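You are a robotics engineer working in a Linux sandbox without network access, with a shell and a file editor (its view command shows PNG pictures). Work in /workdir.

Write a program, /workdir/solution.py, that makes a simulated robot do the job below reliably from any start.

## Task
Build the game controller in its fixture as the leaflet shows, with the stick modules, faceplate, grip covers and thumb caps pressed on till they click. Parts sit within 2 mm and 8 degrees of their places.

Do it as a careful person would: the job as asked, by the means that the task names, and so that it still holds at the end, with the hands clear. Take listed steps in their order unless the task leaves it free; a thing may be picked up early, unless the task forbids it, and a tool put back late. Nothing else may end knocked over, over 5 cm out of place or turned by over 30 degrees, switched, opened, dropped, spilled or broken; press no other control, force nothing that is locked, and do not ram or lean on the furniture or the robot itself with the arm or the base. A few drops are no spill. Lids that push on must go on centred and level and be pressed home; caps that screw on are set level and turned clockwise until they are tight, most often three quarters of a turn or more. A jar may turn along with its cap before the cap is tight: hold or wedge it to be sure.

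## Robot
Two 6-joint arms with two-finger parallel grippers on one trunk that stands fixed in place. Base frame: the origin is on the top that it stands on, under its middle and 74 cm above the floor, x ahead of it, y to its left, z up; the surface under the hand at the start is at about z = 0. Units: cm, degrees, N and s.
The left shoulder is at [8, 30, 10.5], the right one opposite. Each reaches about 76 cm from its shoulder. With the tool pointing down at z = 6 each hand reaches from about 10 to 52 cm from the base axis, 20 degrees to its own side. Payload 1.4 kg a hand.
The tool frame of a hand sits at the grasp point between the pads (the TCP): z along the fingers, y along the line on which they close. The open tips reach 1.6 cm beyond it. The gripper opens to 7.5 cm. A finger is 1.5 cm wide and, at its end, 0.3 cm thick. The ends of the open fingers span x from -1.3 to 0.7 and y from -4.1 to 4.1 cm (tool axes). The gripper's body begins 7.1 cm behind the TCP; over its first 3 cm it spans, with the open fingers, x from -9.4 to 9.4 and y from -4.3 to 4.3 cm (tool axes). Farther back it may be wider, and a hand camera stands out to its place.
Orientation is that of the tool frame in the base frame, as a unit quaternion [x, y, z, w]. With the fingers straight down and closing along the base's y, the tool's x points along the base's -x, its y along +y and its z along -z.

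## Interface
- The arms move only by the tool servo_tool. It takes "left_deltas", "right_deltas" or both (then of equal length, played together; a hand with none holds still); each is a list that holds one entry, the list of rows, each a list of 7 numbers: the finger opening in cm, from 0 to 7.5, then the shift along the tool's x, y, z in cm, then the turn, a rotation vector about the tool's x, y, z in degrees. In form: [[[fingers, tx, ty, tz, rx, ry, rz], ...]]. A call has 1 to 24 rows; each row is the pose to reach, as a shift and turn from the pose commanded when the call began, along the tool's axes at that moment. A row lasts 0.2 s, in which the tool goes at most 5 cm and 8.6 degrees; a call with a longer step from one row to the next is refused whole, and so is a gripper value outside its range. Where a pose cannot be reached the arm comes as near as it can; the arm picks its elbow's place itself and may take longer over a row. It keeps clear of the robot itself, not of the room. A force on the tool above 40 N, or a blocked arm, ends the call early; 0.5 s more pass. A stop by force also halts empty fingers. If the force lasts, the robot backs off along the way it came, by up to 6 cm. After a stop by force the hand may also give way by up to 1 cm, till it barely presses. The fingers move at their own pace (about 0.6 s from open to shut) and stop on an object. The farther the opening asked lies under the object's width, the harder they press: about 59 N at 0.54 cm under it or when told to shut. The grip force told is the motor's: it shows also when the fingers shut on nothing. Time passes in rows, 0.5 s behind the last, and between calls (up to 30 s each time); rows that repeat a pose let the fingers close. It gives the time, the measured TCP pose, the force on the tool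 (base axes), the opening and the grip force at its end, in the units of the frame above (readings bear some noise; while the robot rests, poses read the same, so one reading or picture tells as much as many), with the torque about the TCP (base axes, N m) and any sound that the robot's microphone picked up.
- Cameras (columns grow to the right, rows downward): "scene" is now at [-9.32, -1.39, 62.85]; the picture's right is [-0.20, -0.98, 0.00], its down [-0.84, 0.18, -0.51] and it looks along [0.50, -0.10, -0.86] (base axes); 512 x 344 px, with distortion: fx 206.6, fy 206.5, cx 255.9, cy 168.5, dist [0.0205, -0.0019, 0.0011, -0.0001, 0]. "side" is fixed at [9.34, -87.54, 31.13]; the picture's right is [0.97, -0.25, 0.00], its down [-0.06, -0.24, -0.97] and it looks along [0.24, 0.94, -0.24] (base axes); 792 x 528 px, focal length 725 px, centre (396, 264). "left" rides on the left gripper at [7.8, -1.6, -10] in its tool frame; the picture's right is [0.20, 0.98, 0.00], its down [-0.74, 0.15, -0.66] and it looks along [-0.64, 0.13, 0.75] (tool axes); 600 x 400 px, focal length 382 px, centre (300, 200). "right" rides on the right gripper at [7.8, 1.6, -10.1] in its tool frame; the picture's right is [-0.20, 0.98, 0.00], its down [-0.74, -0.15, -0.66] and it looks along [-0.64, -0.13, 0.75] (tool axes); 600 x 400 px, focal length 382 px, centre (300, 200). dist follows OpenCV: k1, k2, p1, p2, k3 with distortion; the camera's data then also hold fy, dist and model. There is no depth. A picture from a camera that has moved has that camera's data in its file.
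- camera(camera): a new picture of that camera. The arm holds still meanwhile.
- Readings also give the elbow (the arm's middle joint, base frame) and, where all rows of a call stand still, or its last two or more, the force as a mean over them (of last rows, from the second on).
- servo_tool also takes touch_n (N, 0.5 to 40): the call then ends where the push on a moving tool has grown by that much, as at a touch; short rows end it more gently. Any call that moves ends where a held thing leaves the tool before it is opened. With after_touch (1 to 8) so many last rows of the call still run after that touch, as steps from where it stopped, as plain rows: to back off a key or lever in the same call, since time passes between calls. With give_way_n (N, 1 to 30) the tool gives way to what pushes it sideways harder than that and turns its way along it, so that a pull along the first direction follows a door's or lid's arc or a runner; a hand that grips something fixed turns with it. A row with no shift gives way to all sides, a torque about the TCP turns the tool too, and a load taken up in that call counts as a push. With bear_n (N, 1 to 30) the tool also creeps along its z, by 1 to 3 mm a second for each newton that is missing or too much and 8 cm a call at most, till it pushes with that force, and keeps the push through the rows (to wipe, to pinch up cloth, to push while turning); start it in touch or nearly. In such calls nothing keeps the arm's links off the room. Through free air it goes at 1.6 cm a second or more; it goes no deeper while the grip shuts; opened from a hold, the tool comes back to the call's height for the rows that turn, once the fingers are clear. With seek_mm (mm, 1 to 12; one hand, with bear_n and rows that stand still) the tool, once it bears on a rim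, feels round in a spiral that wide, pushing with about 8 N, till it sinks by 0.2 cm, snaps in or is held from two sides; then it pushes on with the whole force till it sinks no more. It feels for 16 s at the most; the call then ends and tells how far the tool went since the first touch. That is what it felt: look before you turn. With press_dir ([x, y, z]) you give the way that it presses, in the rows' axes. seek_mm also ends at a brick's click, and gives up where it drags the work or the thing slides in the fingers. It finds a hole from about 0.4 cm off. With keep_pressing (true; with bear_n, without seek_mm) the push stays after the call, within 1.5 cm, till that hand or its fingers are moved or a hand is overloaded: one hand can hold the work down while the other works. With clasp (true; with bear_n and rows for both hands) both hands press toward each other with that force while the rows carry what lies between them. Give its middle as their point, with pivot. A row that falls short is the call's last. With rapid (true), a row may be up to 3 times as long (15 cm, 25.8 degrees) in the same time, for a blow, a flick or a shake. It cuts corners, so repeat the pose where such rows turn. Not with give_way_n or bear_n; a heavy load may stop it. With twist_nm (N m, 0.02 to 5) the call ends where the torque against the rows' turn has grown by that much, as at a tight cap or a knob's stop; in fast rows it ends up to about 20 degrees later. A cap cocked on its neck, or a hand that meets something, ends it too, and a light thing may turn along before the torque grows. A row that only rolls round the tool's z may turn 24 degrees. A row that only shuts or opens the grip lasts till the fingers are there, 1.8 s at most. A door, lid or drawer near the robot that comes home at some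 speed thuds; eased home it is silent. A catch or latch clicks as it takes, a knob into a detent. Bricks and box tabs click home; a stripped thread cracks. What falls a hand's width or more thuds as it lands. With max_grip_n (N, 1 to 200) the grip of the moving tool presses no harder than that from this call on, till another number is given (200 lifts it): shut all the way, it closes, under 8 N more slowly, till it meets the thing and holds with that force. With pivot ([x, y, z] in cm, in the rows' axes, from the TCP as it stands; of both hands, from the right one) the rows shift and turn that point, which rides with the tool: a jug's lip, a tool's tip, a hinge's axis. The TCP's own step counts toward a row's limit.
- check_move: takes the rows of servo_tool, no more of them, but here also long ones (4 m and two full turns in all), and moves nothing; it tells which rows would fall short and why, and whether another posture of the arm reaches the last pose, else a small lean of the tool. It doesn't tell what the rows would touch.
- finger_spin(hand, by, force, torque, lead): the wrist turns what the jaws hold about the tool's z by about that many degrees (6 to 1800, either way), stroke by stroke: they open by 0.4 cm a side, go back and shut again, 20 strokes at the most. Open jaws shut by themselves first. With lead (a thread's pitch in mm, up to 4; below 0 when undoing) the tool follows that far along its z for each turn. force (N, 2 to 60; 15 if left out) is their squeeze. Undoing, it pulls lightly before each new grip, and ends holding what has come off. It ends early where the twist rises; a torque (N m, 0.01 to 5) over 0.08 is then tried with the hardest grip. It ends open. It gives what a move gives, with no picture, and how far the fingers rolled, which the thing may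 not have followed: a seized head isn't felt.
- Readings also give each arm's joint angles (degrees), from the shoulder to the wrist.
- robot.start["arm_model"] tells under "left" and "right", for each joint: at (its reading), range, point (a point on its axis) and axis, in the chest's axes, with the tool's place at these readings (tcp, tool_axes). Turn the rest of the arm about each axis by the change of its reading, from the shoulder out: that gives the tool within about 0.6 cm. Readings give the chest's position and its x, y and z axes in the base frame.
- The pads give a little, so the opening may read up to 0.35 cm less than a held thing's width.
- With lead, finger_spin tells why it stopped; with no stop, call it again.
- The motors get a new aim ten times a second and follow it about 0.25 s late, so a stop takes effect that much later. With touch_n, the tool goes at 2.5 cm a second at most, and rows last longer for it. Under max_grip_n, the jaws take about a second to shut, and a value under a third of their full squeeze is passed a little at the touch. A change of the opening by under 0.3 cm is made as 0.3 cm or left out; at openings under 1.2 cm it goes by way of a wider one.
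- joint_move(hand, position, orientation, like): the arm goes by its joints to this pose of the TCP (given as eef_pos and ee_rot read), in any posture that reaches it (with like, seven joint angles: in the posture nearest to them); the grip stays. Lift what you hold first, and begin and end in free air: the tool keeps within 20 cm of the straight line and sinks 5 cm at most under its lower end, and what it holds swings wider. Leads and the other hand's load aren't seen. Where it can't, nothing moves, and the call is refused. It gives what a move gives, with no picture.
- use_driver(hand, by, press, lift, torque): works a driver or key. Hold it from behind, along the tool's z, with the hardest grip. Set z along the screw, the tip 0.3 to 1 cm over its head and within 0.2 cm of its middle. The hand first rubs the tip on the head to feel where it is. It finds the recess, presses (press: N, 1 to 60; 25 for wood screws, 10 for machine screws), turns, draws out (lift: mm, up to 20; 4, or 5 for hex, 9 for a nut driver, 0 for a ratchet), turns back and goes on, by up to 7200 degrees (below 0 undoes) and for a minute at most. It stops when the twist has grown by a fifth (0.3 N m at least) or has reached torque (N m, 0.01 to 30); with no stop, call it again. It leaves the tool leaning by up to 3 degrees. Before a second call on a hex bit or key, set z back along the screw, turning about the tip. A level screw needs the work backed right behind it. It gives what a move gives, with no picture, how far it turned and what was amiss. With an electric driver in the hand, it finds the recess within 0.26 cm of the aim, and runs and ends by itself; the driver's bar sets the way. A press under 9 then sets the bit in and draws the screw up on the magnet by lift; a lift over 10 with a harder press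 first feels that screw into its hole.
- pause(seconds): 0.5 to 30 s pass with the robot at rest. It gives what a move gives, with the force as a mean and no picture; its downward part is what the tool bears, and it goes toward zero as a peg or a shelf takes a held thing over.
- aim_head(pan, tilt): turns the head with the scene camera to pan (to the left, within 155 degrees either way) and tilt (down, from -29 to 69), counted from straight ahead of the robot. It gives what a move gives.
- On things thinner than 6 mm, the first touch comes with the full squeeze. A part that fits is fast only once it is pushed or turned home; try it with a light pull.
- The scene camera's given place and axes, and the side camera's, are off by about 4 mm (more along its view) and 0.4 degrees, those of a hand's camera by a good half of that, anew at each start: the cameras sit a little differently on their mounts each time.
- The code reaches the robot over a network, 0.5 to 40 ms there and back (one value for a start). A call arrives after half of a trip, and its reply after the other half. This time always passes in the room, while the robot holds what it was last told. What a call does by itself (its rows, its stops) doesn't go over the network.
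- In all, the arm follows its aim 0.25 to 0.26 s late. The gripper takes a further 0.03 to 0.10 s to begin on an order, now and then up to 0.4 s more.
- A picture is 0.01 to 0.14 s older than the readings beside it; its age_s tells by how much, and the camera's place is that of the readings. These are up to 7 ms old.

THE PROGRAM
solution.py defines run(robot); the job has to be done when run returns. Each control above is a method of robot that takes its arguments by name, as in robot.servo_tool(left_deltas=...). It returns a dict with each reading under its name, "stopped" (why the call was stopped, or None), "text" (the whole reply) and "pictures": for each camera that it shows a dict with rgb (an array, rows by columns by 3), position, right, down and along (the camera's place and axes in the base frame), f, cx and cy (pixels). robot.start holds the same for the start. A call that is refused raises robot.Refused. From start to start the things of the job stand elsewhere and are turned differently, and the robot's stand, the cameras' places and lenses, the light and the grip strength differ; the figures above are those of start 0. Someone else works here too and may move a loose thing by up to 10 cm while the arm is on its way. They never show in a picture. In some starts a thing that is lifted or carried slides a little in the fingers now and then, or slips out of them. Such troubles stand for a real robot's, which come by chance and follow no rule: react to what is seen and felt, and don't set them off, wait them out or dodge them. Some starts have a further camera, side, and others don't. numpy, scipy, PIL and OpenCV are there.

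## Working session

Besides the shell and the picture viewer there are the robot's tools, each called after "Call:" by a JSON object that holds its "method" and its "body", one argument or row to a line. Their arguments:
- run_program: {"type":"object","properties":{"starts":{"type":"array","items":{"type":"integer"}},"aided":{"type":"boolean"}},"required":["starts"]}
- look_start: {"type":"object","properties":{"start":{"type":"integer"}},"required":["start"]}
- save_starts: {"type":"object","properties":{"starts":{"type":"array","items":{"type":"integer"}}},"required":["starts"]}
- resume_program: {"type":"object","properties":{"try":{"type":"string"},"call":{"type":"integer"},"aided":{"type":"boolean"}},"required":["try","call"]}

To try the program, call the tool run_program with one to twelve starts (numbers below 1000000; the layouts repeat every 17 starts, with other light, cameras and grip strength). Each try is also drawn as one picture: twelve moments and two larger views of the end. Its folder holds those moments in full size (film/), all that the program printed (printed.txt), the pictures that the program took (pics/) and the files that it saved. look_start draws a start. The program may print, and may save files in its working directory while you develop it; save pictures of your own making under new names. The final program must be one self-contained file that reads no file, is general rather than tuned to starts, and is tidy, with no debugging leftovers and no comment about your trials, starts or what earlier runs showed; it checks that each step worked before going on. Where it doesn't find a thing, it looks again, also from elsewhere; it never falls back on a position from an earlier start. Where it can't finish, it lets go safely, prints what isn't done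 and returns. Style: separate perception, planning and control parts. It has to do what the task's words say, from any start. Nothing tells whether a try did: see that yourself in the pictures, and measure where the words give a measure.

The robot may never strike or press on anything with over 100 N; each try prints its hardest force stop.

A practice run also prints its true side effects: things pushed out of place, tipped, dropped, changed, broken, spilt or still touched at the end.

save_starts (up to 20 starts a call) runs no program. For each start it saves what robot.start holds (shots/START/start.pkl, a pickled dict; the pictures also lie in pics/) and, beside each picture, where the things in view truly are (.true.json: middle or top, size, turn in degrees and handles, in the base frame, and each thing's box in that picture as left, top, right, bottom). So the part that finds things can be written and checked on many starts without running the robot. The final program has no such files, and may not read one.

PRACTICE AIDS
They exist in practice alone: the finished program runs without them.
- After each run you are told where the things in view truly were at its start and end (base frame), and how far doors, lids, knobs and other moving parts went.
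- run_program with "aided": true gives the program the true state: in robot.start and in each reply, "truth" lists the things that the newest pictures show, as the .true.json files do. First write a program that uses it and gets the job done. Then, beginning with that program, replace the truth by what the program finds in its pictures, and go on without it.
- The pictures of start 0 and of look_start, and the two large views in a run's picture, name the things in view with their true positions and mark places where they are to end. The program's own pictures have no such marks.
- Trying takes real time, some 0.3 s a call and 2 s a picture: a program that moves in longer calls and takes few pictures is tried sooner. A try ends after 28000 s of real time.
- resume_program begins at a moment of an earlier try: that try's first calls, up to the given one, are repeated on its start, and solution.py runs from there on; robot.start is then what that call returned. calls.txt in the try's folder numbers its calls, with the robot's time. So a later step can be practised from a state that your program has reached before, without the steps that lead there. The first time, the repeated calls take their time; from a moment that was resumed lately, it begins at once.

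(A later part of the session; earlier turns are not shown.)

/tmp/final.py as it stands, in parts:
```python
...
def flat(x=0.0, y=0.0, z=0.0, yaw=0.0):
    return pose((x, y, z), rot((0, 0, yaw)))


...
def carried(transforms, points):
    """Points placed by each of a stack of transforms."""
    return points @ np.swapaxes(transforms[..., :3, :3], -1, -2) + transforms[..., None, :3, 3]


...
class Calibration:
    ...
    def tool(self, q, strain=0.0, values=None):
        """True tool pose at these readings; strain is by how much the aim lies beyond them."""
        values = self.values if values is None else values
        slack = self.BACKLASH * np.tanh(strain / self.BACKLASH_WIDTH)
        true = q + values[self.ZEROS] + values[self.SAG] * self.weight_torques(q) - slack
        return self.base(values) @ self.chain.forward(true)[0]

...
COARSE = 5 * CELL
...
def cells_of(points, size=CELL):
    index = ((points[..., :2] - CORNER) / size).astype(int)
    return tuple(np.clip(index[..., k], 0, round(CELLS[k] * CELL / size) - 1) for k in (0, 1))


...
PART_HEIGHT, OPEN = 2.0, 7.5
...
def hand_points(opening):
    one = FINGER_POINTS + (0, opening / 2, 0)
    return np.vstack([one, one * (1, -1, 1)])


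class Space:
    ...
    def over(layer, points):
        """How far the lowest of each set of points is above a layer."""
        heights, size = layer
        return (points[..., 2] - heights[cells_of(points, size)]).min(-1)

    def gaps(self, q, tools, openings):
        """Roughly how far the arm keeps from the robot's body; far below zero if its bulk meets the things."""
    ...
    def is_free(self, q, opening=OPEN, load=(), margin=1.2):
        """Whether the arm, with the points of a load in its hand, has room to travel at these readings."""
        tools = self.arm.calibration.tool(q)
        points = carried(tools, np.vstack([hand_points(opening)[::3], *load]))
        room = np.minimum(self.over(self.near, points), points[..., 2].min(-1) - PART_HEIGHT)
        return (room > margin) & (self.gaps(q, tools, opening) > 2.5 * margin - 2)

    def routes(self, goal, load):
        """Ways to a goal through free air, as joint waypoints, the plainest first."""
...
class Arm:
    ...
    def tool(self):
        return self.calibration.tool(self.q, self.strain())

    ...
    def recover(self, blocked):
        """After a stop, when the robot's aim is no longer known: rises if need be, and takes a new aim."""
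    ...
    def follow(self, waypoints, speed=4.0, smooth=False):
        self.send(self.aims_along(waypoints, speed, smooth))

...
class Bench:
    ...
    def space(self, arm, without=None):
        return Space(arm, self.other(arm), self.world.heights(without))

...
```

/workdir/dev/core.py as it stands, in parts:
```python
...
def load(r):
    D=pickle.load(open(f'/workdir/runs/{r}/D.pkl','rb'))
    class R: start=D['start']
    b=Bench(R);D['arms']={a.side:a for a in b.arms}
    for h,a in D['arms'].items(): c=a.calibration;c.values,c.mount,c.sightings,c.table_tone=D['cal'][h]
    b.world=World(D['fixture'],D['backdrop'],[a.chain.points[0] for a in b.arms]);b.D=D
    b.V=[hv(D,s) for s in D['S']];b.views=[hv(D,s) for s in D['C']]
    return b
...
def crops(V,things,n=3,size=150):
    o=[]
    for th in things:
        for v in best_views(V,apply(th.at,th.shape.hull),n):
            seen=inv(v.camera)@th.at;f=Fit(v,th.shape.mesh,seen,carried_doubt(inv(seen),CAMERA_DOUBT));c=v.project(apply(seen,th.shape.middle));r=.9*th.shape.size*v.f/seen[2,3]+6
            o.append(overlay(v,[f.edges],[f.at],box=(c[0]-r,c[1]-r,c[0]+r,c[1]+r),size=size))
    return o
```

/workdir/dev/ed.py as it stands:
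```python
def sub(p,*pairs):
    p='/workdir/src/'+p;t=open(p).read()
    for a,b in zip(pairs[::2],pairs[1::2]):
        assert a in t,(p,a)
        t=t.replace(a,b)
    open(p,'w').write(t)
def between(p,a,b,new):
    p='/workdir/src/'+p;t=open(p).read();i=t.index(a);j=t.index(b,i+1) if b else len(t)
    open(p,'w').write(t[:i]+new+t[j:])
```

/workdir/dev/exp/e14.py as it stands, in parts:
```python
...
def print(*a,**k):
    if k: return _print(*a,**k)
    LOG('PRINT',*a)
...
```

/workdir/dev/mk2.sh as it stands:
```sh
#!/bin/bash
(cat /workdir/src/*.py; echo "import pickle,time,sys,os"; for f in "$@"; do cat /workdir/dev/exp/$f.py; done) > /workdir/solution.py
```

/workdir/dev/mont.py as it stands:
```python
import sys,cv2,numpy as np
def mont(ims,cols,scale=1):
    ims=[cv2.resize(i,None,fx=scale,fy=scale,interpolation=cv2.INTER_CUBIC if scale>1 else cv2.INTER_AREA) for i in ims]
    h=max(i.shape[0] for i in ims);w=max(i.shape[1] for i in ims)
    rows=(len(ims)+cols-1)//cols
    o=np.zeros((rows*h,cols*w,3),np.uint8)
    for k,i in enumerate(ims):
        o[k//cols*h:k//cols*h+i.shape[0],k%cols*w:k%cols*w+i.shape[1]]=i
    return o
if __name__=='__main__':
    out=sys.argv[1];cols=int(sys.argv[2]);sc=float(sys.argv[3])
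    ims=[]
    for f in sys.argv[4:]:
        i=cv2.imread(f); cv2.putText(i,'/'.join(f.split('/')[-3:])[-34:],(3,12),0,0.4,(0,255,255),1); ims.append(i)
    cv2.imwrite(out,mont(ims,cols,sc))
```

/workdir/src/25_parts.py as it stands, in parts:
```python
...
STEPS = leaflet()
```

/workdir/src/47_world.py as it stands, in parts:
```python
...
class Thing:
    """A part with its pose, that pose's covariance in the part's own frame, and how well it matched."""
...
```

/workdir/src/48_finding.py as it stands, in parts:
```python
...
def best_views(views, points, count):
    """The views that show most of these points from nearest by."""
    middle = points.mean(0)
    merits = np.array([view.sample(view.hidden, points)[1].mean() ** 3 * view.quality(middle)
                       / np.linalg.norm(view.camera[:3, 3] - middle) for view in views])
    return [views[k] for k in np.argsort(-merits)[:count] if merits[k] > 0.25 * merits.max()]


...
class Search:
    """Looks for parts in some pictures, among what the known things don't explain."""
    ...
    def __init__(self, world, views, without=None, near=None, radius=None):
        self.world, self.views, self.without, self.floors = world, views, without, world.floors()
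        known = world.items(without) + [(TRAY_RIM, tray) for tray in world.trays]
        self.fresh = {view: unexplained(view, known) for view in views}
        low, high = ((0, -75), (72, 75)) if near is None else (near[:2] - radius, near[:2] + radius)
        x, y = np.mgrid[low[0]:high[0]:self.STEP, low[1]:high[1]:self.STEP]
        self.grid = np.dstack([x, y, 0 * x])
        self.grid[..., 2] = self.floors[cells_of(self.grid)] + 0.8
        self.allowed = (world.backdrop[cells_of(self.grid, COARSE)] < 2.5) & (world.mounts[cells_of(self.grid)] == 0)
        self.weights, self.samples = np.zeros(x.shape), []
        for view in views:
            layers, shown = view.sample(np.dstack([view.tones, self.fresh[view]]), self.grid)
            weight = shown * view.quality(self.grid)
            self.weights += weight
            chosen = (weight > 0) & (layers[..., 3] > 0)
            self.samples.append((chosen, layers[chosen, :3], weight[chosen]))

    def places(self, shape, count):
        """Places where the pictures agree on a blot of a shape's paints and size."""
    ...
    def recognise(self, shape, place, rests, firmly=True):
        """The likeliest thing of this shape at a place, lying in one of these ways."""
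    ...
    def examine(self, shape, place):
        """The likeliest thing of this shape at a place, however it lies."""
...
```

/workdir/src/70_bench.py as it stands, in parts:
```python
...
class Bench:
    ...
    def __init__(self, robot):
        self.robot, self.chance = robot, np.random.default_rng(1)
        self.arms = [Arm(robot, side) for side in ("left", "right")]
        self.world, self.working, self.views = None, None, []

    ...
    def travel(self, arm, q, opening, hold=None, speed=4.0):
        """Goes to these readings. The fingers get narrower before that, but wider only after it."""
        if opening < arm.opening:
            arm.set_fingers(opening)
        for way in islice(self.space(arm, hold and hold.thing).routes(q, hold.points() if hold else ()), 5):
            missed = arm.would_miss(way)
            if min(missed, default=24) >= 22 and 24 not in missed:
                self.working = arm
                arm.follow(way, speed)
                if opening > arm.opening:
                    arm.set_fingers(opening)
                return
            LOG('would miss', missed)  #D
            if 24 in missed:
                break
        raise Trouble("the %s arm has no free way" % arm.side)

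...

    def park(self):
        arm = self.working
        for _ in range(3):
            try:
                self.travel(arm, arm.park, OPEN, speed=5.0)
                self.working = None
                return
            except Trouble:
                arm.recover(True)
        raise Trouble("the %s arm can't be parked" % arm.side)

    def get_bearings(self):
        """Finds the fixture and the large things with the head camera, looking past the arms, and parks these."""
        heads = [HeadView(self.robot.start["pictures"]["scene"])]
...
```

```bash
cd /workdir; awk '/===== 8 /,/===== 9 /' runs/049_start1033/log.txt | grep -v trim | cut -c1-330 | awk '{k=$0; sub(/^[0-9]+ /,"",k); k=substr(k,1,60); if(c[k]++<3) print}' | head -90
```

```text
695 ===== 8 left grip cover
703 inspect 0.0 [ 0.18  3.95 -0.53] 0.0
710   >> right hand would fall short: row 14, 15, 16, 17, 18, 19, 20, 21, 22, 23, 24 (row 14: the arm would meet the robot's body; short by 0.6 cm and 15.0 degrees; no clear posture reaches the last pose from here; it does with the tool turned by [9.0, 5.0, 1
710 would miss [14, 15, 16, 17, 18, 19, 20, 21, 22, 23, 24]
710 TROUBLE the right arm has no free way
710 LOOKED 2 0
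710 LOOKED 2 0
710 SEARCHED 13 [] []
728 LOOKED 4 0
728 LOOKED 4 0
728 SEARCHED 25 [array([ 25.12, -56.11,   2.09])] [(array([ 25.07, -55.76,   2.  ]), 0.46), (array([ 32.46, -54.46,   1.66]), 0.37), (array([ -0.45, -21.81,   1.53]), 0.36), (array([ -3.02, -49.05,   1.65]), 0.29), (array([ -2.87, -37.43,   1.99]), 0.22), (array([ 30.11, -23.75,   2.05]), 0.21), (array([ -5.02, -39.22,   2.08]),
737 inspect 0.28 [ 1.04  1.38 -1.19] 0.0
743 inspect 0.22 [0.06 1.35 0.08] 90.0
749 inspect 0.33 [ 4.32  0.75 -0.22] 90.0
750   >> right hand would fall short: row 22, 23, 24 (row 22: the arm would meet the robot's body; short by 1.0 cm and 3.0 degrees; no clear posture reaches the last pose from here)
750 would miss [22, 23, 24]
750 TROUBLE the right arm has no free way
751   >> right hand would fall short: row 22, 23, 24 (row 22: the arm would meet the robot's body; short by 0.6 cm and 2.0 degrees; no clear posture reaches the last pose from here; it does with the tool turned by [9.0, -28.0, 7.0] degrees about the base axes
751 would miss [22, 23, 24]
751 TROUBLE the right arm has no free way
759 inspect 0.0 [ 5.29 -1.84 -0.63] 0.0
762   >> right hand out of reach, approached as far as the arm can: row 2 (row 2: joint 4 at its end (1 is at the shoulder); short by 0.3 cm and 0.0 degrees)
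764   >> right hand out of reach, approached as far as the arm can: row 1 (row 1: joint 4 at its end (1 is at the shoulder); short by 0.5 cm and 0.0 degrees)
765 TROUBLE the right arm can't be parked
766   >> right hand out of reach, approached as far as the arm can: row 1 (row 1: joint 4 at its end (1 is at the shoulder); short by 0.6 cm and 0.0 degrees)
771 TROUBLE the right arm can't be parked
777 TROUBLE the right arm can't be parked
837 LOOKED 0 1170
861 LOOKED 0 1170
861 SEARCHED None [] []
921 LOOKED 18 13
944 LOOKED 24 0
944 SEARCHED None [array([13.25, 40.56,  0.9 ])] []
952   >> left hand out of reach, approached as far as the arm can: row 6 (row 6: the arm would meet the robot's body; short by 0.8 cm and 8.0 degrees)
954 TROUBLE the left arm was stopped: out of reach
957 inspect 0.92 [ 0.03 -0.06  0.01] 0.0
959   >> left hand would fall short: row 14, 15, 16, 18, 20, 21, 22, 24 (row 14: the arm would meet the robot's body; short by 0.4 cm and 0.0 degrees; no clear posture reaches the last pose from here)
959 MOVE left 8.6 [13.28 40.5   0.91] pitch -10 w 3.2  5.4 gap -0.2 inf  0
961   >> left hand would fall short: row 18, 20, 22, 24 (row 18: the arm would meet the robot's body; short by 0.7 cm and 1.0 degrees; no clear posture reaches the last pose from here; it does with the tool turned by [-17.0, 24.0, 7.0] degrees about the base 
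961 MOVE left 8.6 [13.28 40.5   0.91] pitch -10 w 3.2  4.3 gap 0.2 4  0
963   >> left hand would fall short: row 18, 20, 22, 24 (row 18: the arm would meet the robot's body; short by 0.4 cm and 1.0 degrees; no clear posture reaches the last pose from here; it does with the tool turned by [-8.0, 12.0, 3.0] degrees about the base a
963 MOVE left 8.6 [13.28 40.5   0.91] pitch -10 w 3.2  3.8 gap 0.4 4  0
965 MOVE left 9.3 [13.28 40.5   0.91] pitch -30 w 3.75  6.0 gap 1.6 0  0
969 follow 0.89 [-0.01  0.03 -0.   -0.   -0.01 -0.34] [-1.36 -0.15  3.45] 4.35
976 EASED [ 0.1  -0.01  0.43  0.53  2.79  0.68]
978 follow 0.79 [-0.01 -0.01  0.02  0.    0.    0.06] [-0.27 -0.18  1.48] 4.35
983 grip 3.69 3.75 26.4
984 hold 0.79 [ 0.05  0.03  0.07 -0.06  0.38  0.2 ]
989 track 0.94
991 track 0.92
996 track 0.93
1000 track 0.92
1003 track 0.92
1010 track 0.9
1010 LOWERED [ 0.01 -0.05  0.23 -1.06  2.2   0.04] 0.45 0.61
1011 press 12 [-2.2  3.5 14.7]
1012   >> heard: snap
1012 press 20 [-2.1  3.4 20. ]
1015 ===== 9 right grip cover
```

```bash
cd /workdir; awk '$1>=749 && $1<=865' runs/049_start1033/log.txt | cut -c1-170 | awk '{k=$0; sub(/^[0-9]+ /,"",k); k=substr(k,1,45); if(c[k]++<6) print}' | head -70; cd dev; cat > _a.py <<'E'
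from core import *
b=load('049_start1033');D=b.D
for s in D['sends']:
    if 743<=s['call']<=880 and s['kind']!='set_fingers': 
        a=[a for a in b.arms if a.side==s['side']][0]
        print(s['call'],s['side'],s['kind'],np.round(s['q1']),np.round(a.calibration.tool(s['q1'])[:3,3],1))
print([a.park for a in b.arms], b.arms[1].chain.low,b.arms[1].chain.high)
E
python3 _a.py; cat core.py
```

```text
749 inspect 0.33 [ 4.32  0.75 -0.22] 90.0
750   >> right hand would fall short: row 22, 23, 24 (row 22: the arm would meet the robot's body; short by 1.0 cm and 3.0 degrees; no clear posture reaches the last pose
750 would miss [22, 23, 24]
750 TROUBLE the right arm has no free way
751   >> right hand would fall short: row 22, 23, 24 (row 22: the arm would meet the robot's body; short by 0.6 cm and 2.0 degrees; no clear posture reaches the last pose
751 would miss [22, 23, 24]
751 TROUBLE the right arm has no free way
759 inspect 0.0 [ 5.29 -1.84 -0.63] 0.0
759 TROUBLE the right arm has no free way
759 TROUBLE the right arm has no free way
759 TROUBLE the right arm has no free way
759 TROUBLE the right arm has no free way
762   >> right hand out of reach, approached as far as the arm can: row 2 (row 2: joint 4 at its end (1 is at the shoulder); short by 0.3 cm and 0.0 degrees)
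764   >> right hand out of reach, approached as far as the arm can: row 1 (row 1: joint 4 at its end (1 is at the shoulder); short by 0.5 cm and 0.0 degrees)
765 TROUBLE the right arm can't be parked
766   >> right hand out of reach, approached as far as the arm can: row 1 (row 1: joint 4 at its end (1 is at the shoulder); short by 0.6 cm and 0.0 degrees)
768   >> right hand out of reach, approached as far as the arm can: row 1 (row 1: joint 4 at its end (1 is at the shoulder); short by 0.6 cm and 0.0 degrees)
770   >> right hand out of reach, approached as far as the arm can: row 1 (row 1: joint 4 at its end (1 is at the shoulder); short by 0.6 cm and 0.0 degrees)
771 TROUBLE the right arm can't be parked
772   >> right hand out of reach, approached as far as the arm can: row 1 (row 1: joint 4 at its end (1 is at the shoulder); short by 0.7 cm and 0.0 degrees)
777 TROUBLE the right arm can't be parked
783 TROUBLE the right arm can't be parked
789 TROUBLE the right arm can't be parked
795 TROUBLE the right arm can't be parked
837 LOOKED 0 1170
861 LOOKED 0 1170
861 SEARCHED None [] []
745 right follow [-60. -20. 123.  48.  72.  98.] [ 29.2 -49.8  15.9]
748 right follow [-62.  -0. 115.  43.  64.  -2.] [ 26.9 -52.4   8.7]
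754 right follow [ 95.  -8. 133.  80.  83.  76.] [  0.  -19.5   6.6]
758 right follow [148.   6. 122.  78. 101.  26.] [ -3.1 -21.4   6.3]
863 right follow [101. -25. 117.  82.  97.  70.] [  1.9 -14.6  14.5]
866 right follow [36. 25. 68. 81. 97. 65.] [36.3 -6.3 14.7]
869 right follow [ 10.  14.  78.  61.  89. 100.] [ 49.1 -17.8  19.7]
872 right follow [-11.  -7.  95.  83.  70. 110.] [ 35.2 -25.8  21.8]
875 right follow [-25.  29.  76.  66.  40.  98.] [ 51.9 -33.   17.8]
879 right follow [-20. -17. 112.  84.  94. -80.] [ 21.8 -41.2  15.8]
[array([ -0.,  -5., 100.,  80.,  90.,   0.]), array([ -0.,  -5., 100.,  80.,  90.,   0.])] [-148.    -88.     30.74  -88.      2.   -118.  ] [173. 118. 175.  88. 178. 118.]
import glob,pickle,sys,os,time,json
for _f in sorted(glob.glob('/workdir/src/*.py')):
    exec(compile(open(_f).read(),_f,'exec'))
np.set_printoptions(precision=3,suppress=True,linewidth=200,legacy="1.25")
LOG=SHOW=lambda *a:None
from mont import mont
def camT(p): return pose(p['position'],Rotation.from_matrix(np.array([p['right'],p['down'],p['along']]).T).as_matrix())
def meas(r,h): return pose(r[h+'_eef_pos'],Rotation.from_quat(r[h+'_ee_rot']).as_matrix())
def overlay(view,E,at,zoom=2,box=None,gain=200,gamma=.7,size=None):
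    if box is None: box=(0,0,view.width,view.height)
    x0,y0,x1,y1=box
    if size: zoom=size/max(x1-x0,y1-y0)
    M=np.array([[zoom,0,-(x0-.5)*zoom-.5],[0,zoom,-(y0-.5)*zoom-.5]])
    im=cv2.warpAffine(view.rgb[...,::-1].copy(),M,(int((x1-x0)*zoom),int((y1-y0)*zoom)),flags=cv2.INTER_CUBIC)
    im=(255*np.clip(im/gain,0,1)**gamma).astype(np.uint8)
    for e,a in zip(E,at):
        if not len(e.edge): continue
        p=view.project(apply(a,e.points))@M[:,:2].T+M[:,2]
        w=e.residuals(a,1.5)[1]/np.maximum(e.weight,1e-6) if hasattr(e,'found') else np.ones(len(p))
        for q,ww in zip(p,w): cv2.circle(im,tuple(int(v) for v in q*8),8,(0,255,0) if ww>.35 else (0,0,255),-1,cv2.LINE_AA,3)
    return im[::-1,::-1].copy()
def loadrun(r):
    D=pickle.load(open(f'/workdir/runs/{r}/D2.pkl','rb'))
    class R: start=D['start']
    D['arms']={h:Arm(R,h) for h in('left','right')}
    for h,a in D['arms'].items(): a.calibration.values,a.calibration.mount,a.calibration.sightings=D['cal'][h]
    return D
def hv(D,s):
    return HandView(s['pic'],D['arms'][s['side']].calibration,s['q'],s['strain'],s['width'])

def load(r):
    D=pickle.load(open(f'/workdir/runs/{r}/D.pkl','rb'))
    class R: start=D['start']
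    b=Bench(R);D['arms']={a.side:a for a in b.arms}
    for h,a in D['arms'].items(): c=a.calibration;c.values,c.mount,c.sightings,c.table_tone=D['cal'][h]
    b.world=World(D['fixture'],D['backdrop'],[a.chain.points[0] for a in b.arms]);b.D=D
    b.V=[hv(D,s) for s in D['S']];b.views=[hv(D,s) for s in D['C']]
    return b
def mosaic(V,cell=.2,z=.4,box=(0,70,-75,75)):
    x,y=np.mgrid[box[0]:box[1]:cell,box[2]:box[3]:cell];P=np.dstack([x,y,0*x+z]);o=np.zeros(x.shape+(3,),np.uint8);best=np.zeros(x.shape)
    for v in V:
        c,ok=v.sample(v.rgb,P);d=v.camera[:3,3]-P;q=ok*d[...,2]/(d**2).sum(-1);k=q>best;o[k]=c[k][:,::-1];best[k]=q[k]
    return o
def crops(V,things,n=3,size=150):
    o=[]
    for th in things:
        for v in best_views(V,apply(th.at,th.shape.hull),n):
            seen=inv(v.camera)@th.at;f=Fit(v,th.shape.mesh,seen,carried_doubt(inv(seen),CAMERA_DOUBT));c=v.project(apply(seen,th.shape.middle));r=.9*th.shape.size*v.f/seen[2,3]+6
            o.append(overlay(v,[f.edges],[f.at],box=(c[0]-r,c[1]-r,c[0]+r,c[1]+r),size=size))
    return o
```

```bash
cd /workdir/dev; sed -n 1,117p ../src/47_world.py; cat > _a.py <<'E'
from core import *
b=load('049_start1033');D=b.D
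S=pickle.load(open('../runs/049_start1033/state8.pkl','rb'));sh={s.shape.name:s.shape for s in STEPS}
w=b.world;w.trays=S['trays'];w.mounts=S['mounts'].astype(np.float32);w.loose,w.seated=([Thing(sh[n],at,d) for n,at,d in S[k]] for k in('loose','seated'))
print([(t.shape.name,np.round(t.middle,1)) for t in w.loose])
a=b.arms[1]
Q={s['call']:s['q1'] for s in D['sends']}
sp=b.space(a)
for c in (754,758):
    a.q=Q[c];a.width=7.5
    t=a.calibration.tool(a.q);print(c,sp.gaps(a.q,t,7.5),sp.is_free(a.q))
    t0=time.time();r=next(sp.routes(a.park,()),None);print(r,time.time()-t0)
path=np.linspace(Q[758],Q[754],20);T=a.calibration.tool(path);print(sp.gaps(path,T,7.5))
path=np.linspace(Q[758],a.park,30);T=a.calibration.tool(path);print(sp.gaps(path,T,7.5), sp.over(sp.near,carried(T,hand_points(7.5))))
E
python3 _a.py
```

```text
# =====================================================================================
# Perception, part 4: the map of the table
# =====================================================================================

CELL, CORNER, CELLS = 0.1, np.array([-15.0, -80.0]), (950, 1600)
COARSE = 5 * CELL
GROUND = np.dstack([*(np.mgrid[:CELLS[0] // 5, :CELLS[1] // 5] + 0.5) * COARSE + CORNER[:, None, None], np.zeros((190, 320))])
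TALL = 60.0


def cells_of(points, size=CELL):
    index = ((points[..., :2] - CORNER) / size).astype(int)
    return tuple(np.clip(index[..., k], 0, round(CELLS[k] * CELL / size) - 1) for k in (0, 1))


def raise_to(heights, mesh, at):
    """Raises a height map to the top of a mesh."""
    above = 1000.0
    view = View({"rgb": np.zeros((1, 1, 3)), "f": above / CELL, "cx": 0.0, "cy": 0.0})
    rows, columns = cells_of(apply(at, mesh.points))
    x0, x1, y0, y1 = rows.min(), rows.max() + 1, columns.min(), columns.max() + 1
    camera = pose((*(CORNER + CELL * np.array([x0, y0])), above), np.array([[0, 1, 0], [1, 0, 0], [0, 0, -1]]))
    drawing = Drawing(view, [(mesh, inv(camera) @ at)], (0, 0, y1 - y0, x1 - x0), camera[2, :3])
    top = above - drawing.depth(drawing.face, np.dstack(np.mgrid[:x1 - x0, :y1 - y0][::-1]))
    heights[x0:x1, y0:y1] = np.maximum(heights[x0:x1, y0:y1], top)


def opened(mask, cells):
    return cv2.morphologyEx(mask.astype(np.uint8), cv2.MORPH_OPEN, disc(cells)) > 0


def backdrop_heights(heads, fixture, bases):
    """Coarse heights of whatever is much larger than a part, from where the head can't see the table.

    Such things may rise steeply from their near edge, as the leaflets do, till the table shows behind
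    them. Beyond the table's sides and far edge there may be walls.
    """
    bare = [opened(head.surfaces > 0, 1) for head in heads]

    def seen_through(height):
        return np.any([np.logical_and(*head.sample(mask, GROUND + (0, 0, height))) for head, mask in zip(heads, bare)], 0)

    known = seen_through(0)
    _, patches, stats, _ = cv2.connectedComponentsWithStats(opened(known, 3).astype(np.uint8))
    cells = cv2.findNonZero(((stats[patches, cv2.CC_STAT_AREA] > 400) & (patches > 0)).astype(np.uint8))
    table = cv2.fillConvexPoly(np.zeros(known.shape, np.uint8), cv2.convexHull(np.vstack([cells, cells * np.int32((1, 0))])), 1)
    known |= (np.abs(apply(inv(fixture), GROUND)[..., :2]) < (9, 12)).all(-1) | (GROUND[..., 0] < 2)
    for base in bases:
        known |= np.linalg.norm(GROUND[..., :2] - base[:2], axis=-1) < 17
    large = cv2.morphologyEx((~known).astype(np.uint8), cv2.MORPH_OPEN, np.ones((21, 21)))
    run = np.zeros(large.shape)
    for row in range(1, len(run)):
        run[row] = large[row] * (run[row - 1] + COARSE)
    heights = np.minimum(2.0 * np.maximum(run - 0.5, 0), TALL)
    for height in range(30, 2, -1):
        heights = np.where(seen_through(height), np.minimum(heights, height), heights)
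    return np.where(cv2.erode(table, disc(4)) > 0, heights, TALL).astype(np.float32)


class Thing:
    """A part with its pose, that pose's covariance in the part's own frame, and how well it matched."""

    def __init__(self, shape, at, doubt=None, score=0.0):
        self.shape, self.at, self.doubt, self.score = shape, at, doubt, score

    @property
    def middle(self):
        return apply(self.at, self.shape.middle)

    def keep_way_up(self, before):
        """For a plain part that has tipped over, takes that of its two like poses which is nearer to the one it had."""
        flip = pose(self.shape.middle, rot((180, 0, 0))) @ pose(-self.shape.middle)
        gain = turned_apart(self.shape, self.at, before) - turned_apart(self.shape, self.at @ flip, before)
        if self.shape.plain and tilt_of(self.at) > 50 and gain > 45:
            self.at, self.doubt = self.at @ flip, carried_doubt(flip, self.doubt)


class World:
    """Where the things are, in a frame that is tied to the head's first sight of the fixture.

    Mounts are the heights of fixed things. Hints are poor matches, and mirages are matches that the hand did not find.
    """

    def __init__(self, fixture, backdrop, bases):
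        self.fixture, self.backdrop, self.mounts = fixture, backdrop, np.zeros(CELLS, np.float32)
        raise_to(self.mounts, join(post(2.0, 0, TALL, STEEL), post(6.0, 0, 1.5, STEEL)), flat())
        for base in bases:
            raise_to(self.mounts, prism(rect(*both(3.8), *both(10.3)), 0, 0.6, STEEL), flat(*base[:2]))
        self.trays, self.loose, self.seated, self.hints, self.mirages = [], [], [], [], []

    def items(self, without=None):
        """Meshes and poses of the fixture and of all parts but one."""
        return [(FIXTURE, self.fixture)] + [(thing.shape.mesh, thing.at) for thing in self.seated + self.loose if thing is not without]

    def assembly(self):
        """The fixture with what is seated in it, as one mesh in its frame."""
        return join(FIXTURE, *(thing.shape.mesh.moved(inv(self.fixture) @ thing.at) for thing in self.seated))

    def floors(self):
        """Height map of what a loose part can lie on."""
        heights = np.zeros(CELLS, np.float32)
        for mesh, at in [(TRAY, tray) for tray in self.trays] + self.items()[:1 + len(self.seated)]:
            raise_to(heights, mesh, at)
        return heights

    def heights(self, without=None):
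        """Height map of everything but one thing. Before any part is found, one may lie anywhere."""
        heights = np.maximum(np.kron(self.backdrop, np.ones((5, 5), np.float32)), self.mounts)
        for mesh, at in [(TRAY, tray) for tray in self.trays] + self.items(without):
            raise_to(heights, mesh, at)
        return heights if self.loose or self.seated else np.maximum(heights, 2.6)

    def search_area(self, arms):
        """Points 2 cm apart on the table around the fixture, within reach of an arm."""
        points = GROUND[::4, ::4][self.backdrop[::4, ::4] == 0]
        reach = np.min([np.linalg.norm(points[:, :2] - arm.chain.points[0, :2], axis=1) for arm in arms], 0)
        return points[(reach > 6) & (reach < 66) & (points[:, 0] > 3) & (np.linalg.norm(points - self.fixture[:3, 3], axis=1) < 48)]
[('faceplate', array([ 40.7, -18.7,   1.9])), ('right grip cover', array([11.5, -0.5,  0.9])), ('purple thumb cap', array([44.6, -6.6,  1.1])), ('orange thumb cap', array([16.7, -6.4,  1.1])), ('red face button', array([ 51. , -22.3,   0.8])), ('green face button', array([44.4,  9.8,  0.8])), ('blue face button', array([34.7, -9.9,  1.2])), ('yellow face button', array([ 31.6, -33.5,   0.8])), ('direction pad', array([ 29.9, -24.6,   1.7])), ('centre button', array([ 26.4, -16.2,   1.2])), ('left grip cover', array([  6.7, -41.6,   1.4]))]
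754 1.1481857263994764 True
[array([ -0.,  -5., 100.,  80.,  90.,   0.])] 0.0029952526092529297
758 4.3373530489050385 True
None 2.2382280826568604
[  4.337   4.253   4.043   3.862   3.708   3.583   3.485   3.414   2.991   2.591   2.239   1.938   1.674 -60.    -60.    -60.    -60.    -60.      0.388   1.148]
[  4.337   4.413   4.488   4.562   4.445   3.95  -60.    -60.    -60.    -60.    -60.    -60.      0.67    2.563   4.818   5.418   5.49    5.563   5.636   5.71    5.784   5.86    5.937   6.015
   6.094   6.174   6.256   6.34    6.425   6.512] [  3.151   3.433   3.727   4.031   4.347   4.673   5.009   5.355   5.711 -47.685 -47.642 -47.046   7.222   7.619   8.023   8.434   8.851   9.273   9.701  10.133  10.569  11.009  11.132  11.216
  10.881  11.239  12.846  12.669  11.829   6.905]
```

```bash
cd /workdir/dev; cat > /tmp/e.py <<'E'
from ed import *
sub('48_finding.py',"""        self.allowed = (world.backdrop[cells_of(self.grid, COARSE)] < 2.5) & (world.mounts[cells_of(self.grid)] == 0)""",
"""        self.allowed = (world.backdrop[cells_of(self.grid, COARSE)] < 2.5) & (world.mounts[cells_of(self.grid)] == 0) & (x > 2)""")
sub('70_bench.py',"self.world, self.working, self.views = None, None, []","self.world, self.working, self.views, self.trail = None, None, [], []",
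"""                self.working = arm
                arm.follow(way, speed)
""","""                self.working = arm
                self.trail.append([*way[::-1], arm.q])
                arm.follow(way, speed)
""",
"""    def park(self):
        arm = self.working
        for _ in range(3):
            try:
                self.travel(arm, arm.park, OPEN, speed=5.0)
                self.working = None
                return
            except Trouble:
                arm.recover(True)
""","""    def park(self):
        \"\"\"Parks the working arm. Where there is no way, it rises, and then goes back as it came.\"\"\"
        arm = self.working
        for attempt in range(6):
            with suppress(Trouble):
                if attempt > 1 and self.trail:
                    arm.follow(self.trail.pop())
                elif attempt:
                    arm.recover(True)
                self.travel(arm, arm.park, OPEN, speed=5.0)
                self.working, self.trail = None, []
                return
""")
E
PYTHONPATH=. python3 /tmp/e.py; grep -n "def park" -A16 ../src/70_bench.py; cat res.sh; cat > _a.py <<'E'
from core import *
b=load('049_start1033');D=b.D
w=b.world;w.trays=D['trays']
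for s in STEPS[8:9]:
    sh=s.shape
    S=Search(w,b.V)
    for p in S.places(sh,8):
        t=S.recognise(sh,p,sh.rests[:1]);print(np.round(p,1),round(t.score,2),np.round(t.middle,1))
    p=np.array([13.25,40.56,.8]);t=S.recognise(sh,p,sh.rests[:1]);print('true',round(t.score,2),t.middle, len(best_views(b.V,p[None],3)))
    f=Thing(sh,flat(6.7,-41.6))
    ims=crops(b.V,[t],3,300)+crops(b.V,[S.examine(sh,np.array([6.7,-41.6,.8]))],3,300)
    cv2.imwrite('v/s.png',np.hstack([i[:299,:299] for i in ims]))
E
python3 _a.py
```

```text
46:    def park(self):
47-        """Parks the working arm. Where there is no way, it rises, and then goes back as it came."""
48-        arm = self.working
49-        for attempt in range(6):
50-            with suppress(Trouble):
51-                if attempt > 1 and self.trail:
52-                    arm.follow(self.trail.pop())
53-                elif attempt:
54-                    arm.recover(True)
55-                self.travel(arm, arm.park, OPEN, speed=5.0)
56-                self.working, self.trail = None, []
57-                return
58-        raise Trouble("the %s arm can't be parked" % arm.side)
59-
60-    def get_bearings(self):
61-        """Finds the fixture and the large things with the head camera, looking past the arms, and parks these."""
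62-        heads = [HeadView(self.robot.start["pictures"]["scene"])]
#!/bin/bash
# usage: res.sh RUN K [N] [end] - dev build that resumes RUN at step K for N steps; prints the call
cd /workdir/dev; ./mk2.sh x e14
F="state$2.pkl"; [ -n "$4" ] && F="D.pkl"
sed -i "s/    #RESUME/    RESUME=('$1',$2)/; s/\[k0:\]:/[k0:k0+${3:-1}]:/; s/state{k0}.pkl','rb'/$F','rb'/" ../solution.py
python3 - <<P
import re,pickletools
import sys;sys.path.insert(0,'/workdir/dev')
import pickle
print('call',pickle.load(open('/workdir/runs/$1/$F','rb'))['call'])
P
[11.5 -0.5  0.8] 0.76 [11.4 -0.6  0.9]
[13.2 40.5  0.8] 0.44 [13.4 40.5  0.9]
[  7.  -42.    0.8] 0.38 [  6.7 -41.6   0.9]
[ 26.5 -16.    1.2] 0.29 [ 25.1 -15.8   1.3]
[25.  33.   1.2] 0.22 [24.8 32.1  1.1]
[ 30.  -24.2   1.2] 0.23 [ 29.7 -24.1   1.3]
[53.2 19.5  0.8] 0.32 [54.  18.2  0.9]
[ 56.2 -47.    0.8] 0.39 [ 57.1 -47.9   0.9]
true 0.44 [13.425 40.481  0.898] 3
```

View /workdir/dev/v/s.png

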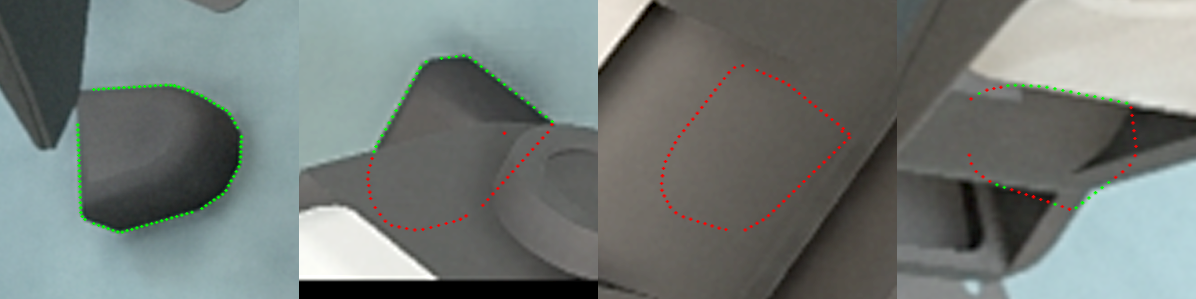

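```bash
cd /workdir; cat src/45_eyes.py; sed -n 1,94p src/48_finding.py
```

```text
# =====================================================================================
# Perception, part 3: what the cameras tell about the hand and the fixture
# =====================================================================================

CAMERA_DOUBT = spread(0.08, 0.08, 0.08, 0.15, 0.15, 0.15)
BODY_ROW = 350
TRAY_TINT = (0.12, 0.015)
BARE_TABLE, BARE_TRAY = 1, 2


def disc(radius):
    return cv2.getStructuringElement(cv2.MORPH_ELLIPSE, (2 * radius + 1,) * 2)


def grown(mask, pixels):
    return cv2.dilate(mask.astype(np.uint8), disc(pixels)) > 0


def tones_of(rgb):
    """Logarithmic brightness, redness and blueness."""
    light = np.log(np.asarray(rgb, np.float32) + 4)
    return np.stack([light.mean(-1), light[..., 0] - light[..., 1], light[..., 2] - light[..., 1]], -1)


class PlacedView(View):
    """A picture whose camera has a known pose, and sees the bare table in a known tone."""

    camera = table_tone = None

    @property
    def up(self):
        return self.camera[2, :3]

    def sample(self, image, points):
        """An image's values at points of the world, and whether the picture shows these."""
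        local = apply(inv(self.camera), points)
        pixels = np.rint(self.project(local)).astype(int)
        x, y = np.clip(pixels[..., 0], 0, self.width - 1), np.clip(pixels[..., 1], 0, self.height - 1)
        return image[y, x], (local[..., 2] > 2) & (x == pixels[..., 0]) & (y == pixels[..., 1]) & ~self.hidden[y, x]

    def point_at(self, pixels, height):
        """Where the rays through these pixels come down to a height."""
        rays = self.rays(pixels) @ self.camera[:3, :3].T
        return self.camera[:3, 3] + rays * ((height - self.camera[2, 3]) / np.minimum(rays[..., 2], -1e-3))[..., None]

    @cached_property
    def tones(self):
        """Each pixel's tones, relative to the table's."""
        tones = tones_of(cv2.GaussianBlur(self.smooth, (0, 0), 0.7)) - self.table_tone
        plain = (surfaces_of(tones) > 0) & ~self.hidden
        if plain.sum() > 3000:
            tones[..., 0] -= np.median(tones[plain, 0])
        total, weight = (cv2.GaussianBlur(layer[::8, ::8], (0, 0), 4) for layer in (tones[..., 0] * plain, plain.astype(np.float32)))
        tones[..., 0] -= 0.7 * cv2.resize(total / (weight + 0.05), (self.width, self.height))
        return tones

    @cached_property
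    def surfaces(self):
        return surfaces_of(self.tones)

    @cached_property
    def busy(self):
        """Pixels that are neither table nor tray. Grey parts look like a tray, but lie close between edges."""
        light = np.ascontiguousarray(self.tones[..., 0])
        slope = np.hypot(cv2.Sobel(light, -1, 1, 0), cv2.Sobel(light, -1, 0, 1)) / 8
        marked = (self.surfaces == 0) | (slope > max(0.02, 4 * np.median(slope)))
        between = cv2.morphologyEx(marked.astype(np.uint8), cv2.MORPH_CLOSE, disc(int(0.35 * self.f / self.camera[2, 3])))
        return (between > 0) & (self.surfaces != BARE_TABLE)

    def quality(self, points):
        """How steeply and closely the camera looks at points, from 0 to 1."""
        return looks_from(self.camera[:3, 3] - points)


def looks_from(offsets):
    distance = np.linalg.norm(offsets, axis=-1)
    return np.clip((offsets[..., 2] / distance - 0.35) / 0.3, 0, 1) * np.clip((55 - distance) / 18, 0, 1)


def surfaces_of(tones):
    """Labels of the pixels that look like bare table or bare tray."""
    table, tray = (np.hypot(tones[..., 1] - red, tones[..., 2] - blue) for red, blue in ((0, 0), TRAY_TINT))
    lit = (tones[..., 0] > -1.25) & (tones[..., 0] < 0.55)
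    return np.select([lit & (table < 0.06), lit & (tray < 0.045)], [BARE_TABLE, BARE_TRAY]).astype(np.uint8)


def measure_table_tone(views, fixture):
    """The tone in which a camera sees the table: that of the least red surface round the fixture."""
    x, y = np.mgrid[-20:20:0.5, -20:20:0.5]
    around = apply(fixture, np.dstack([x, y, 0 * x])[(np.abs(x) > 8) | (np.abs(y) > 11.5)])
    samples = [view.sample(cv2.GaussianBlur(view.smooth, (0, 0), 1), around) for view in views]
    tones = tones_of(np.concatenate([colours[shown] for colours, shown in samples]))
    return np.median(tones[np.abs(tones[:, 1] - np.percentile(tones[:, 1], 20)) < 0.05], 0)


class HeadView(PlacedView):
    """The head camera's picture without its distortion."""

    def __init__(self, picture):
        f, cx, cy = picture["f"], picture["cx"] - 0.5, picture["cy"] - 0.5
        lens, ideal = (np.array([[f, 0, cx], [0, fy, cy], [0, 0, 1]]) for fy in (picture.get("fy", f), f))
        bend = np.array(picture.get("dist", np.zeros(5)), float)
        super().__init__({**picture, "rgb": cv2.undistort(np.ascontiguousarray(picture["rgb"], np.uint8), lens, bend, None, ideal)})
        self.camera, self.hidden = camera_pose(picture), self.rgb.max(2) == 0


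class HandView(PlacedView):
    """A hand camera's picture, with the arm's state and the fingers masked out."""

    def __init__(self, picture, calibration, q, strain, width):
        super().__init__(picture)
        self.calibration, self.q, self.strain = calibration, q, strain
        self.fingers = fingers(width if width > 0.05 else -0.22)
        self.place()

    def place(self):
        """Takes over what the calibration knows by now."""
        self.mount, self.table_tone = self.calibration.camera(), self.calibration.table_tone
        self.tool = self.calibration.tool(self.q, self.strain)
        self.camera = self.tool @ self.mount
        covered = Drawing(self, [(self.fingers, inv(self.mount))], (0, 0, self.width, self.height), self.up).face > 0
        covered[BODY_ROW:] = True
        self.hidden = grown(covered, 4)


def measure_mount(views):
    """The camera's pose in the tool frame, from the fingers' outlines at several openings."""
    expected = inv(views[0].mount)
    prior = np.linalg.inv(carried_doubt(inv(expected), spread(0.3, 0.3, 0.3, 0.03, 0.03, 0.03)))
    at = expected
    for view in views:
        view.hidden = np.zeros_like(view.hidden)
        view.hidden[290:] = True
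    for reach, first, last in ((24, 16, 8), (12, 8, 4), (6, 3, 2), (3, 1.5, 1)):
        edges = [Edges(view, view.fingers, at, [], view.up, np.full(3, 130.0)) for view in views]
        for edge in edges:
            edge.search(reach)
        for scale in np.geomspace(first, last, 5):
            matrix, vector = map(sum, zip(*(edge.equations(at, scale) for edge in edges)))
            at = at @ step_of(-np.linalg.solve(matrix + prior, vector + prior @ twist_of(inv(expected) @ at)))
    return inv(at)


def spot_fixture(head):
    """How well the fixture matches the head camera's picture at its likeliest pose, and that pose."""
    cell, half = 0.5, 26
    x, y = np.mgrid[0:65:cell, -60:60:cell]
    above = head.sample(head.smooth, np.dstack([x, y, np.full_like(x, 1.8)]))[0]
    view = View({"rgb": np.zeros((8 * half, 8 * half, 3)), "f": 2000 / cell, "cx": 4 * half, "cy": 4 * half})
    overhead = pose((0, 0, 500), np.array([[0, 1, 0], [1, 0, 0], [0, 0, -1]]))

    def features(image):
        light = np.log(image.astype(np.float32) + 10)
        return np.dstack([light.mean(2), 2 * (light[..., 2] - light[..., 0])])

    best = (-1.0, None)
    for yaw in range(-180, 180, 5):
        drawing = Drawing(view, [(FIXTURE, overhead @ flat(yaw=yaw))], (0, 0, 8 * half, 8 * half), overhead[:3, 2])
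        painted = np.where(drawing.face[..., None] > 0, drawing.paints[drawing.face], TABLE)
        pattern = cv2.resize(painted, None, fx=0.25, fy=0.25, interpolation=cv2.INTER_AREA)
        _, score, _, (column, row) = cv2.minMaxLoc(cv2.matchTemplate(features(above), features(pattern), cv2.TM_CCOEFF_NORMED))
        if score > best[0]:
            best = (score, flat(x[row, 0] + (half - 0.5) * cell, y[0, column] + (half - 0.5) * cell, 0, yaw))
    return best


def search_fixture(view, fixture):
    """Fit of the bare fixture to a picture whose camera pose is known only roughly."""
    expected = inv(view.camera) @ fixture
    fits = [Fit(view, FIXTURE, aimed(view, expected, shift), spread(2, 2, 2, 6, 6, 6), stages=((20, 12, 6),) + Fit.ROUGH)
            for shift in likely_shifts(view, FIXTURE, expected, view.up, 120, 3)]
    best = max(fits, key=lambda fit: fit.support)
    return Fit(view, FIXTURE, best.at, spread(2, 2, 2, 6, 6, 6), stages=Fit.ROUGH)
# =====================================================================================
# Perception, part 5: finding the trays and the parts
# =====================================================================================

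TABLE_TONE = tones_of(TABLE)


def likeness(tones, paints):
    """How well tones agree, from 0 to 1, with a paint or with one paint for each of them, matt or in a sheen."""
    best = 0.0
    for sheen, credit in ((0, 1.0), (35, 0.8)):
        wanted = tones_of(np.add(paints, sheen)) - TABLE_TONE
        colourful = np.hypot(wanted[..., 1] - 0.2, wanted[..., 2])
        miss = tones - wanted
        light = (miss[..., 0] + 0.1 + 0.15 * colourful) / (0.55 + 0.45 * colourful)
        tint = (miss[..., 1] ** 2 + miss[..., 2] ** 2) / (0.12 + 0.38 * colourful) ** 2
        best = np.maximum(best, credit / (1 + (light ** 2 + tint) ** 3))
    return best


def in_camera(view, items):
    return [(mesh, inv(view.camera) @ at) for mesh, at in items]


def unexplained(view, items):
    """Pixels that show neither the bare table nor a tray nor one of these known things, of which the dark ones have no light spots."""
    drawing = Drawing(view, in_camera(view, items), (0, 0, view.width, view.height), view.up)
    drawn = drawing.face > 0
    dark = drawn & ~view.hidden & (drawing.paints.max(1) < 75)[drawing.face]
    drawn[drawn] = likeness(view.tones[drawn], drawing.paints[drawing.face[drawn]]) > 0.2
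    if dark.any():
        drawn &= ~dark | (view.tones[..., 0] < np.percentile(view.tones[dark, 0], 70) + 0.2)
    return view.busy & ~grown(drawn, 2) & ~view.hidden


def level_doubt(at, across, up, lean, turn):
    """Covariance, in a thing's frame, of errors across and up the table, in lean and in turn."""
    return carried_doubt(pose(rotation=at[:3, :3].T), spread(across, across, up, lean, lean, turn))


def locate(views, mesh, expected, doubt, others=(), stages=Fit.FINE, at=None):
    """Pose and covariance of a mesh from several pictures, with its edges' support in each."""
    prior = np.linalg.inv(doubt)
    at = expected if at is None else at
    information, pull, fits = prior.copy(), np.zeros(6), []
    for view in views:
        seen = inv(view.camera) @ at
        camera_doubt = carried_doubt(inv(seen), CAMERA_DOUBT)
        fit = Fit(view, mesh, seen, np.linalg.inv(information) + camera_doubt, in_camera(view, others), stages)
        gained, pulled = weakened(fit.information, fit.pull, camera_doubt)
        information, pull = information + gained, pull + pulled + gained @ twist_of(inv(expected) @ at)
        at = expected @ step_of(np.linalg.solve(information, pull))
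        fits.append(fit)
    return at, np.linalg.inv(information), fits


def best_views(views, points, count):
    """The views that show most of these points from nearest by."""
    middle = points.mean(0)
    merits = np.array([view.sample(view.hidden, points)[1].mean() ** 3 * view.quality(middle)
                       / np.linalg.norm(view.camera[:3, 3] - middle) for view in views])
    return [views[k] for k in np.argsort(-merits)[:count] if merits[k] > 0.25 * merits.max()]


def find_trays(views):
    """Poses of the trays: where the pictures have a tray's colour within a tray's outline, but not round it."""
    votes, weights = np.zeros((2,) + GROUND.shape[:2], np.float32)
    for view in views:
        labels, shown = view.sample(view.surfaces, GROUND + (0, 0, TRAY_FLOOR))
        weight = shown * view.quality(GROUND)
        votes += weight * np.array([0, -1, 1])[labels]
        weights += weight
    votes /= weights + 0.1
    x, y = np.mgrid[-32:33, -32:33] * COARSE
    scores = []
    for yaw in range(-90, 90, 3):
        beyond = (np.abs(apply(flat(yaw=-yaw), np.dstack([x, y, 0 * x]))[..., :2]) - np.ptp(TRAY.points, axis=0)[:2] / 2).max(-1)
        within, around = beyond < 0, (beyond > 0) & (beyond < 1.5)
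        scores.append(cv2.filter2D(votes, -1, (within / within.sum() - around / around.sum()).astype(np.float32)))
    trays = []
    for column, row in peaks(np.max(scores, 0), 3, 36):
        options = np.array(scores)[:, row, column]
        if options.max() > 0.7:
            at = flat(*GROUND[row, column], -90 + 3 * options.argmax())
            for stages in (Fit.ROUGH, Fit.FINE):
                at = locate(best_views(views, apply(at, TRAY.points), 5), TRAY, at, spread(0.4, 0.4, 0.01, 0.02, 0.02, 2), (), stages)[0]
            trays.append(at)
    return trays


def line_directions(image, faint):
    """Each pixel's edge direction, as a vector at twice its angle. That is of unit length unless the edge is faint."""
    x, y = (cv2.Sobel(image, -1, *axis) / 8 for axis in ((1, 0), (0, 1)))
    return np.dstack([(x * x - y * y).sum(2), 2 * (x * y).sum(2)]) / ((x * x + y * y).sum(2, keepdims=True) + faint ** 2)
```

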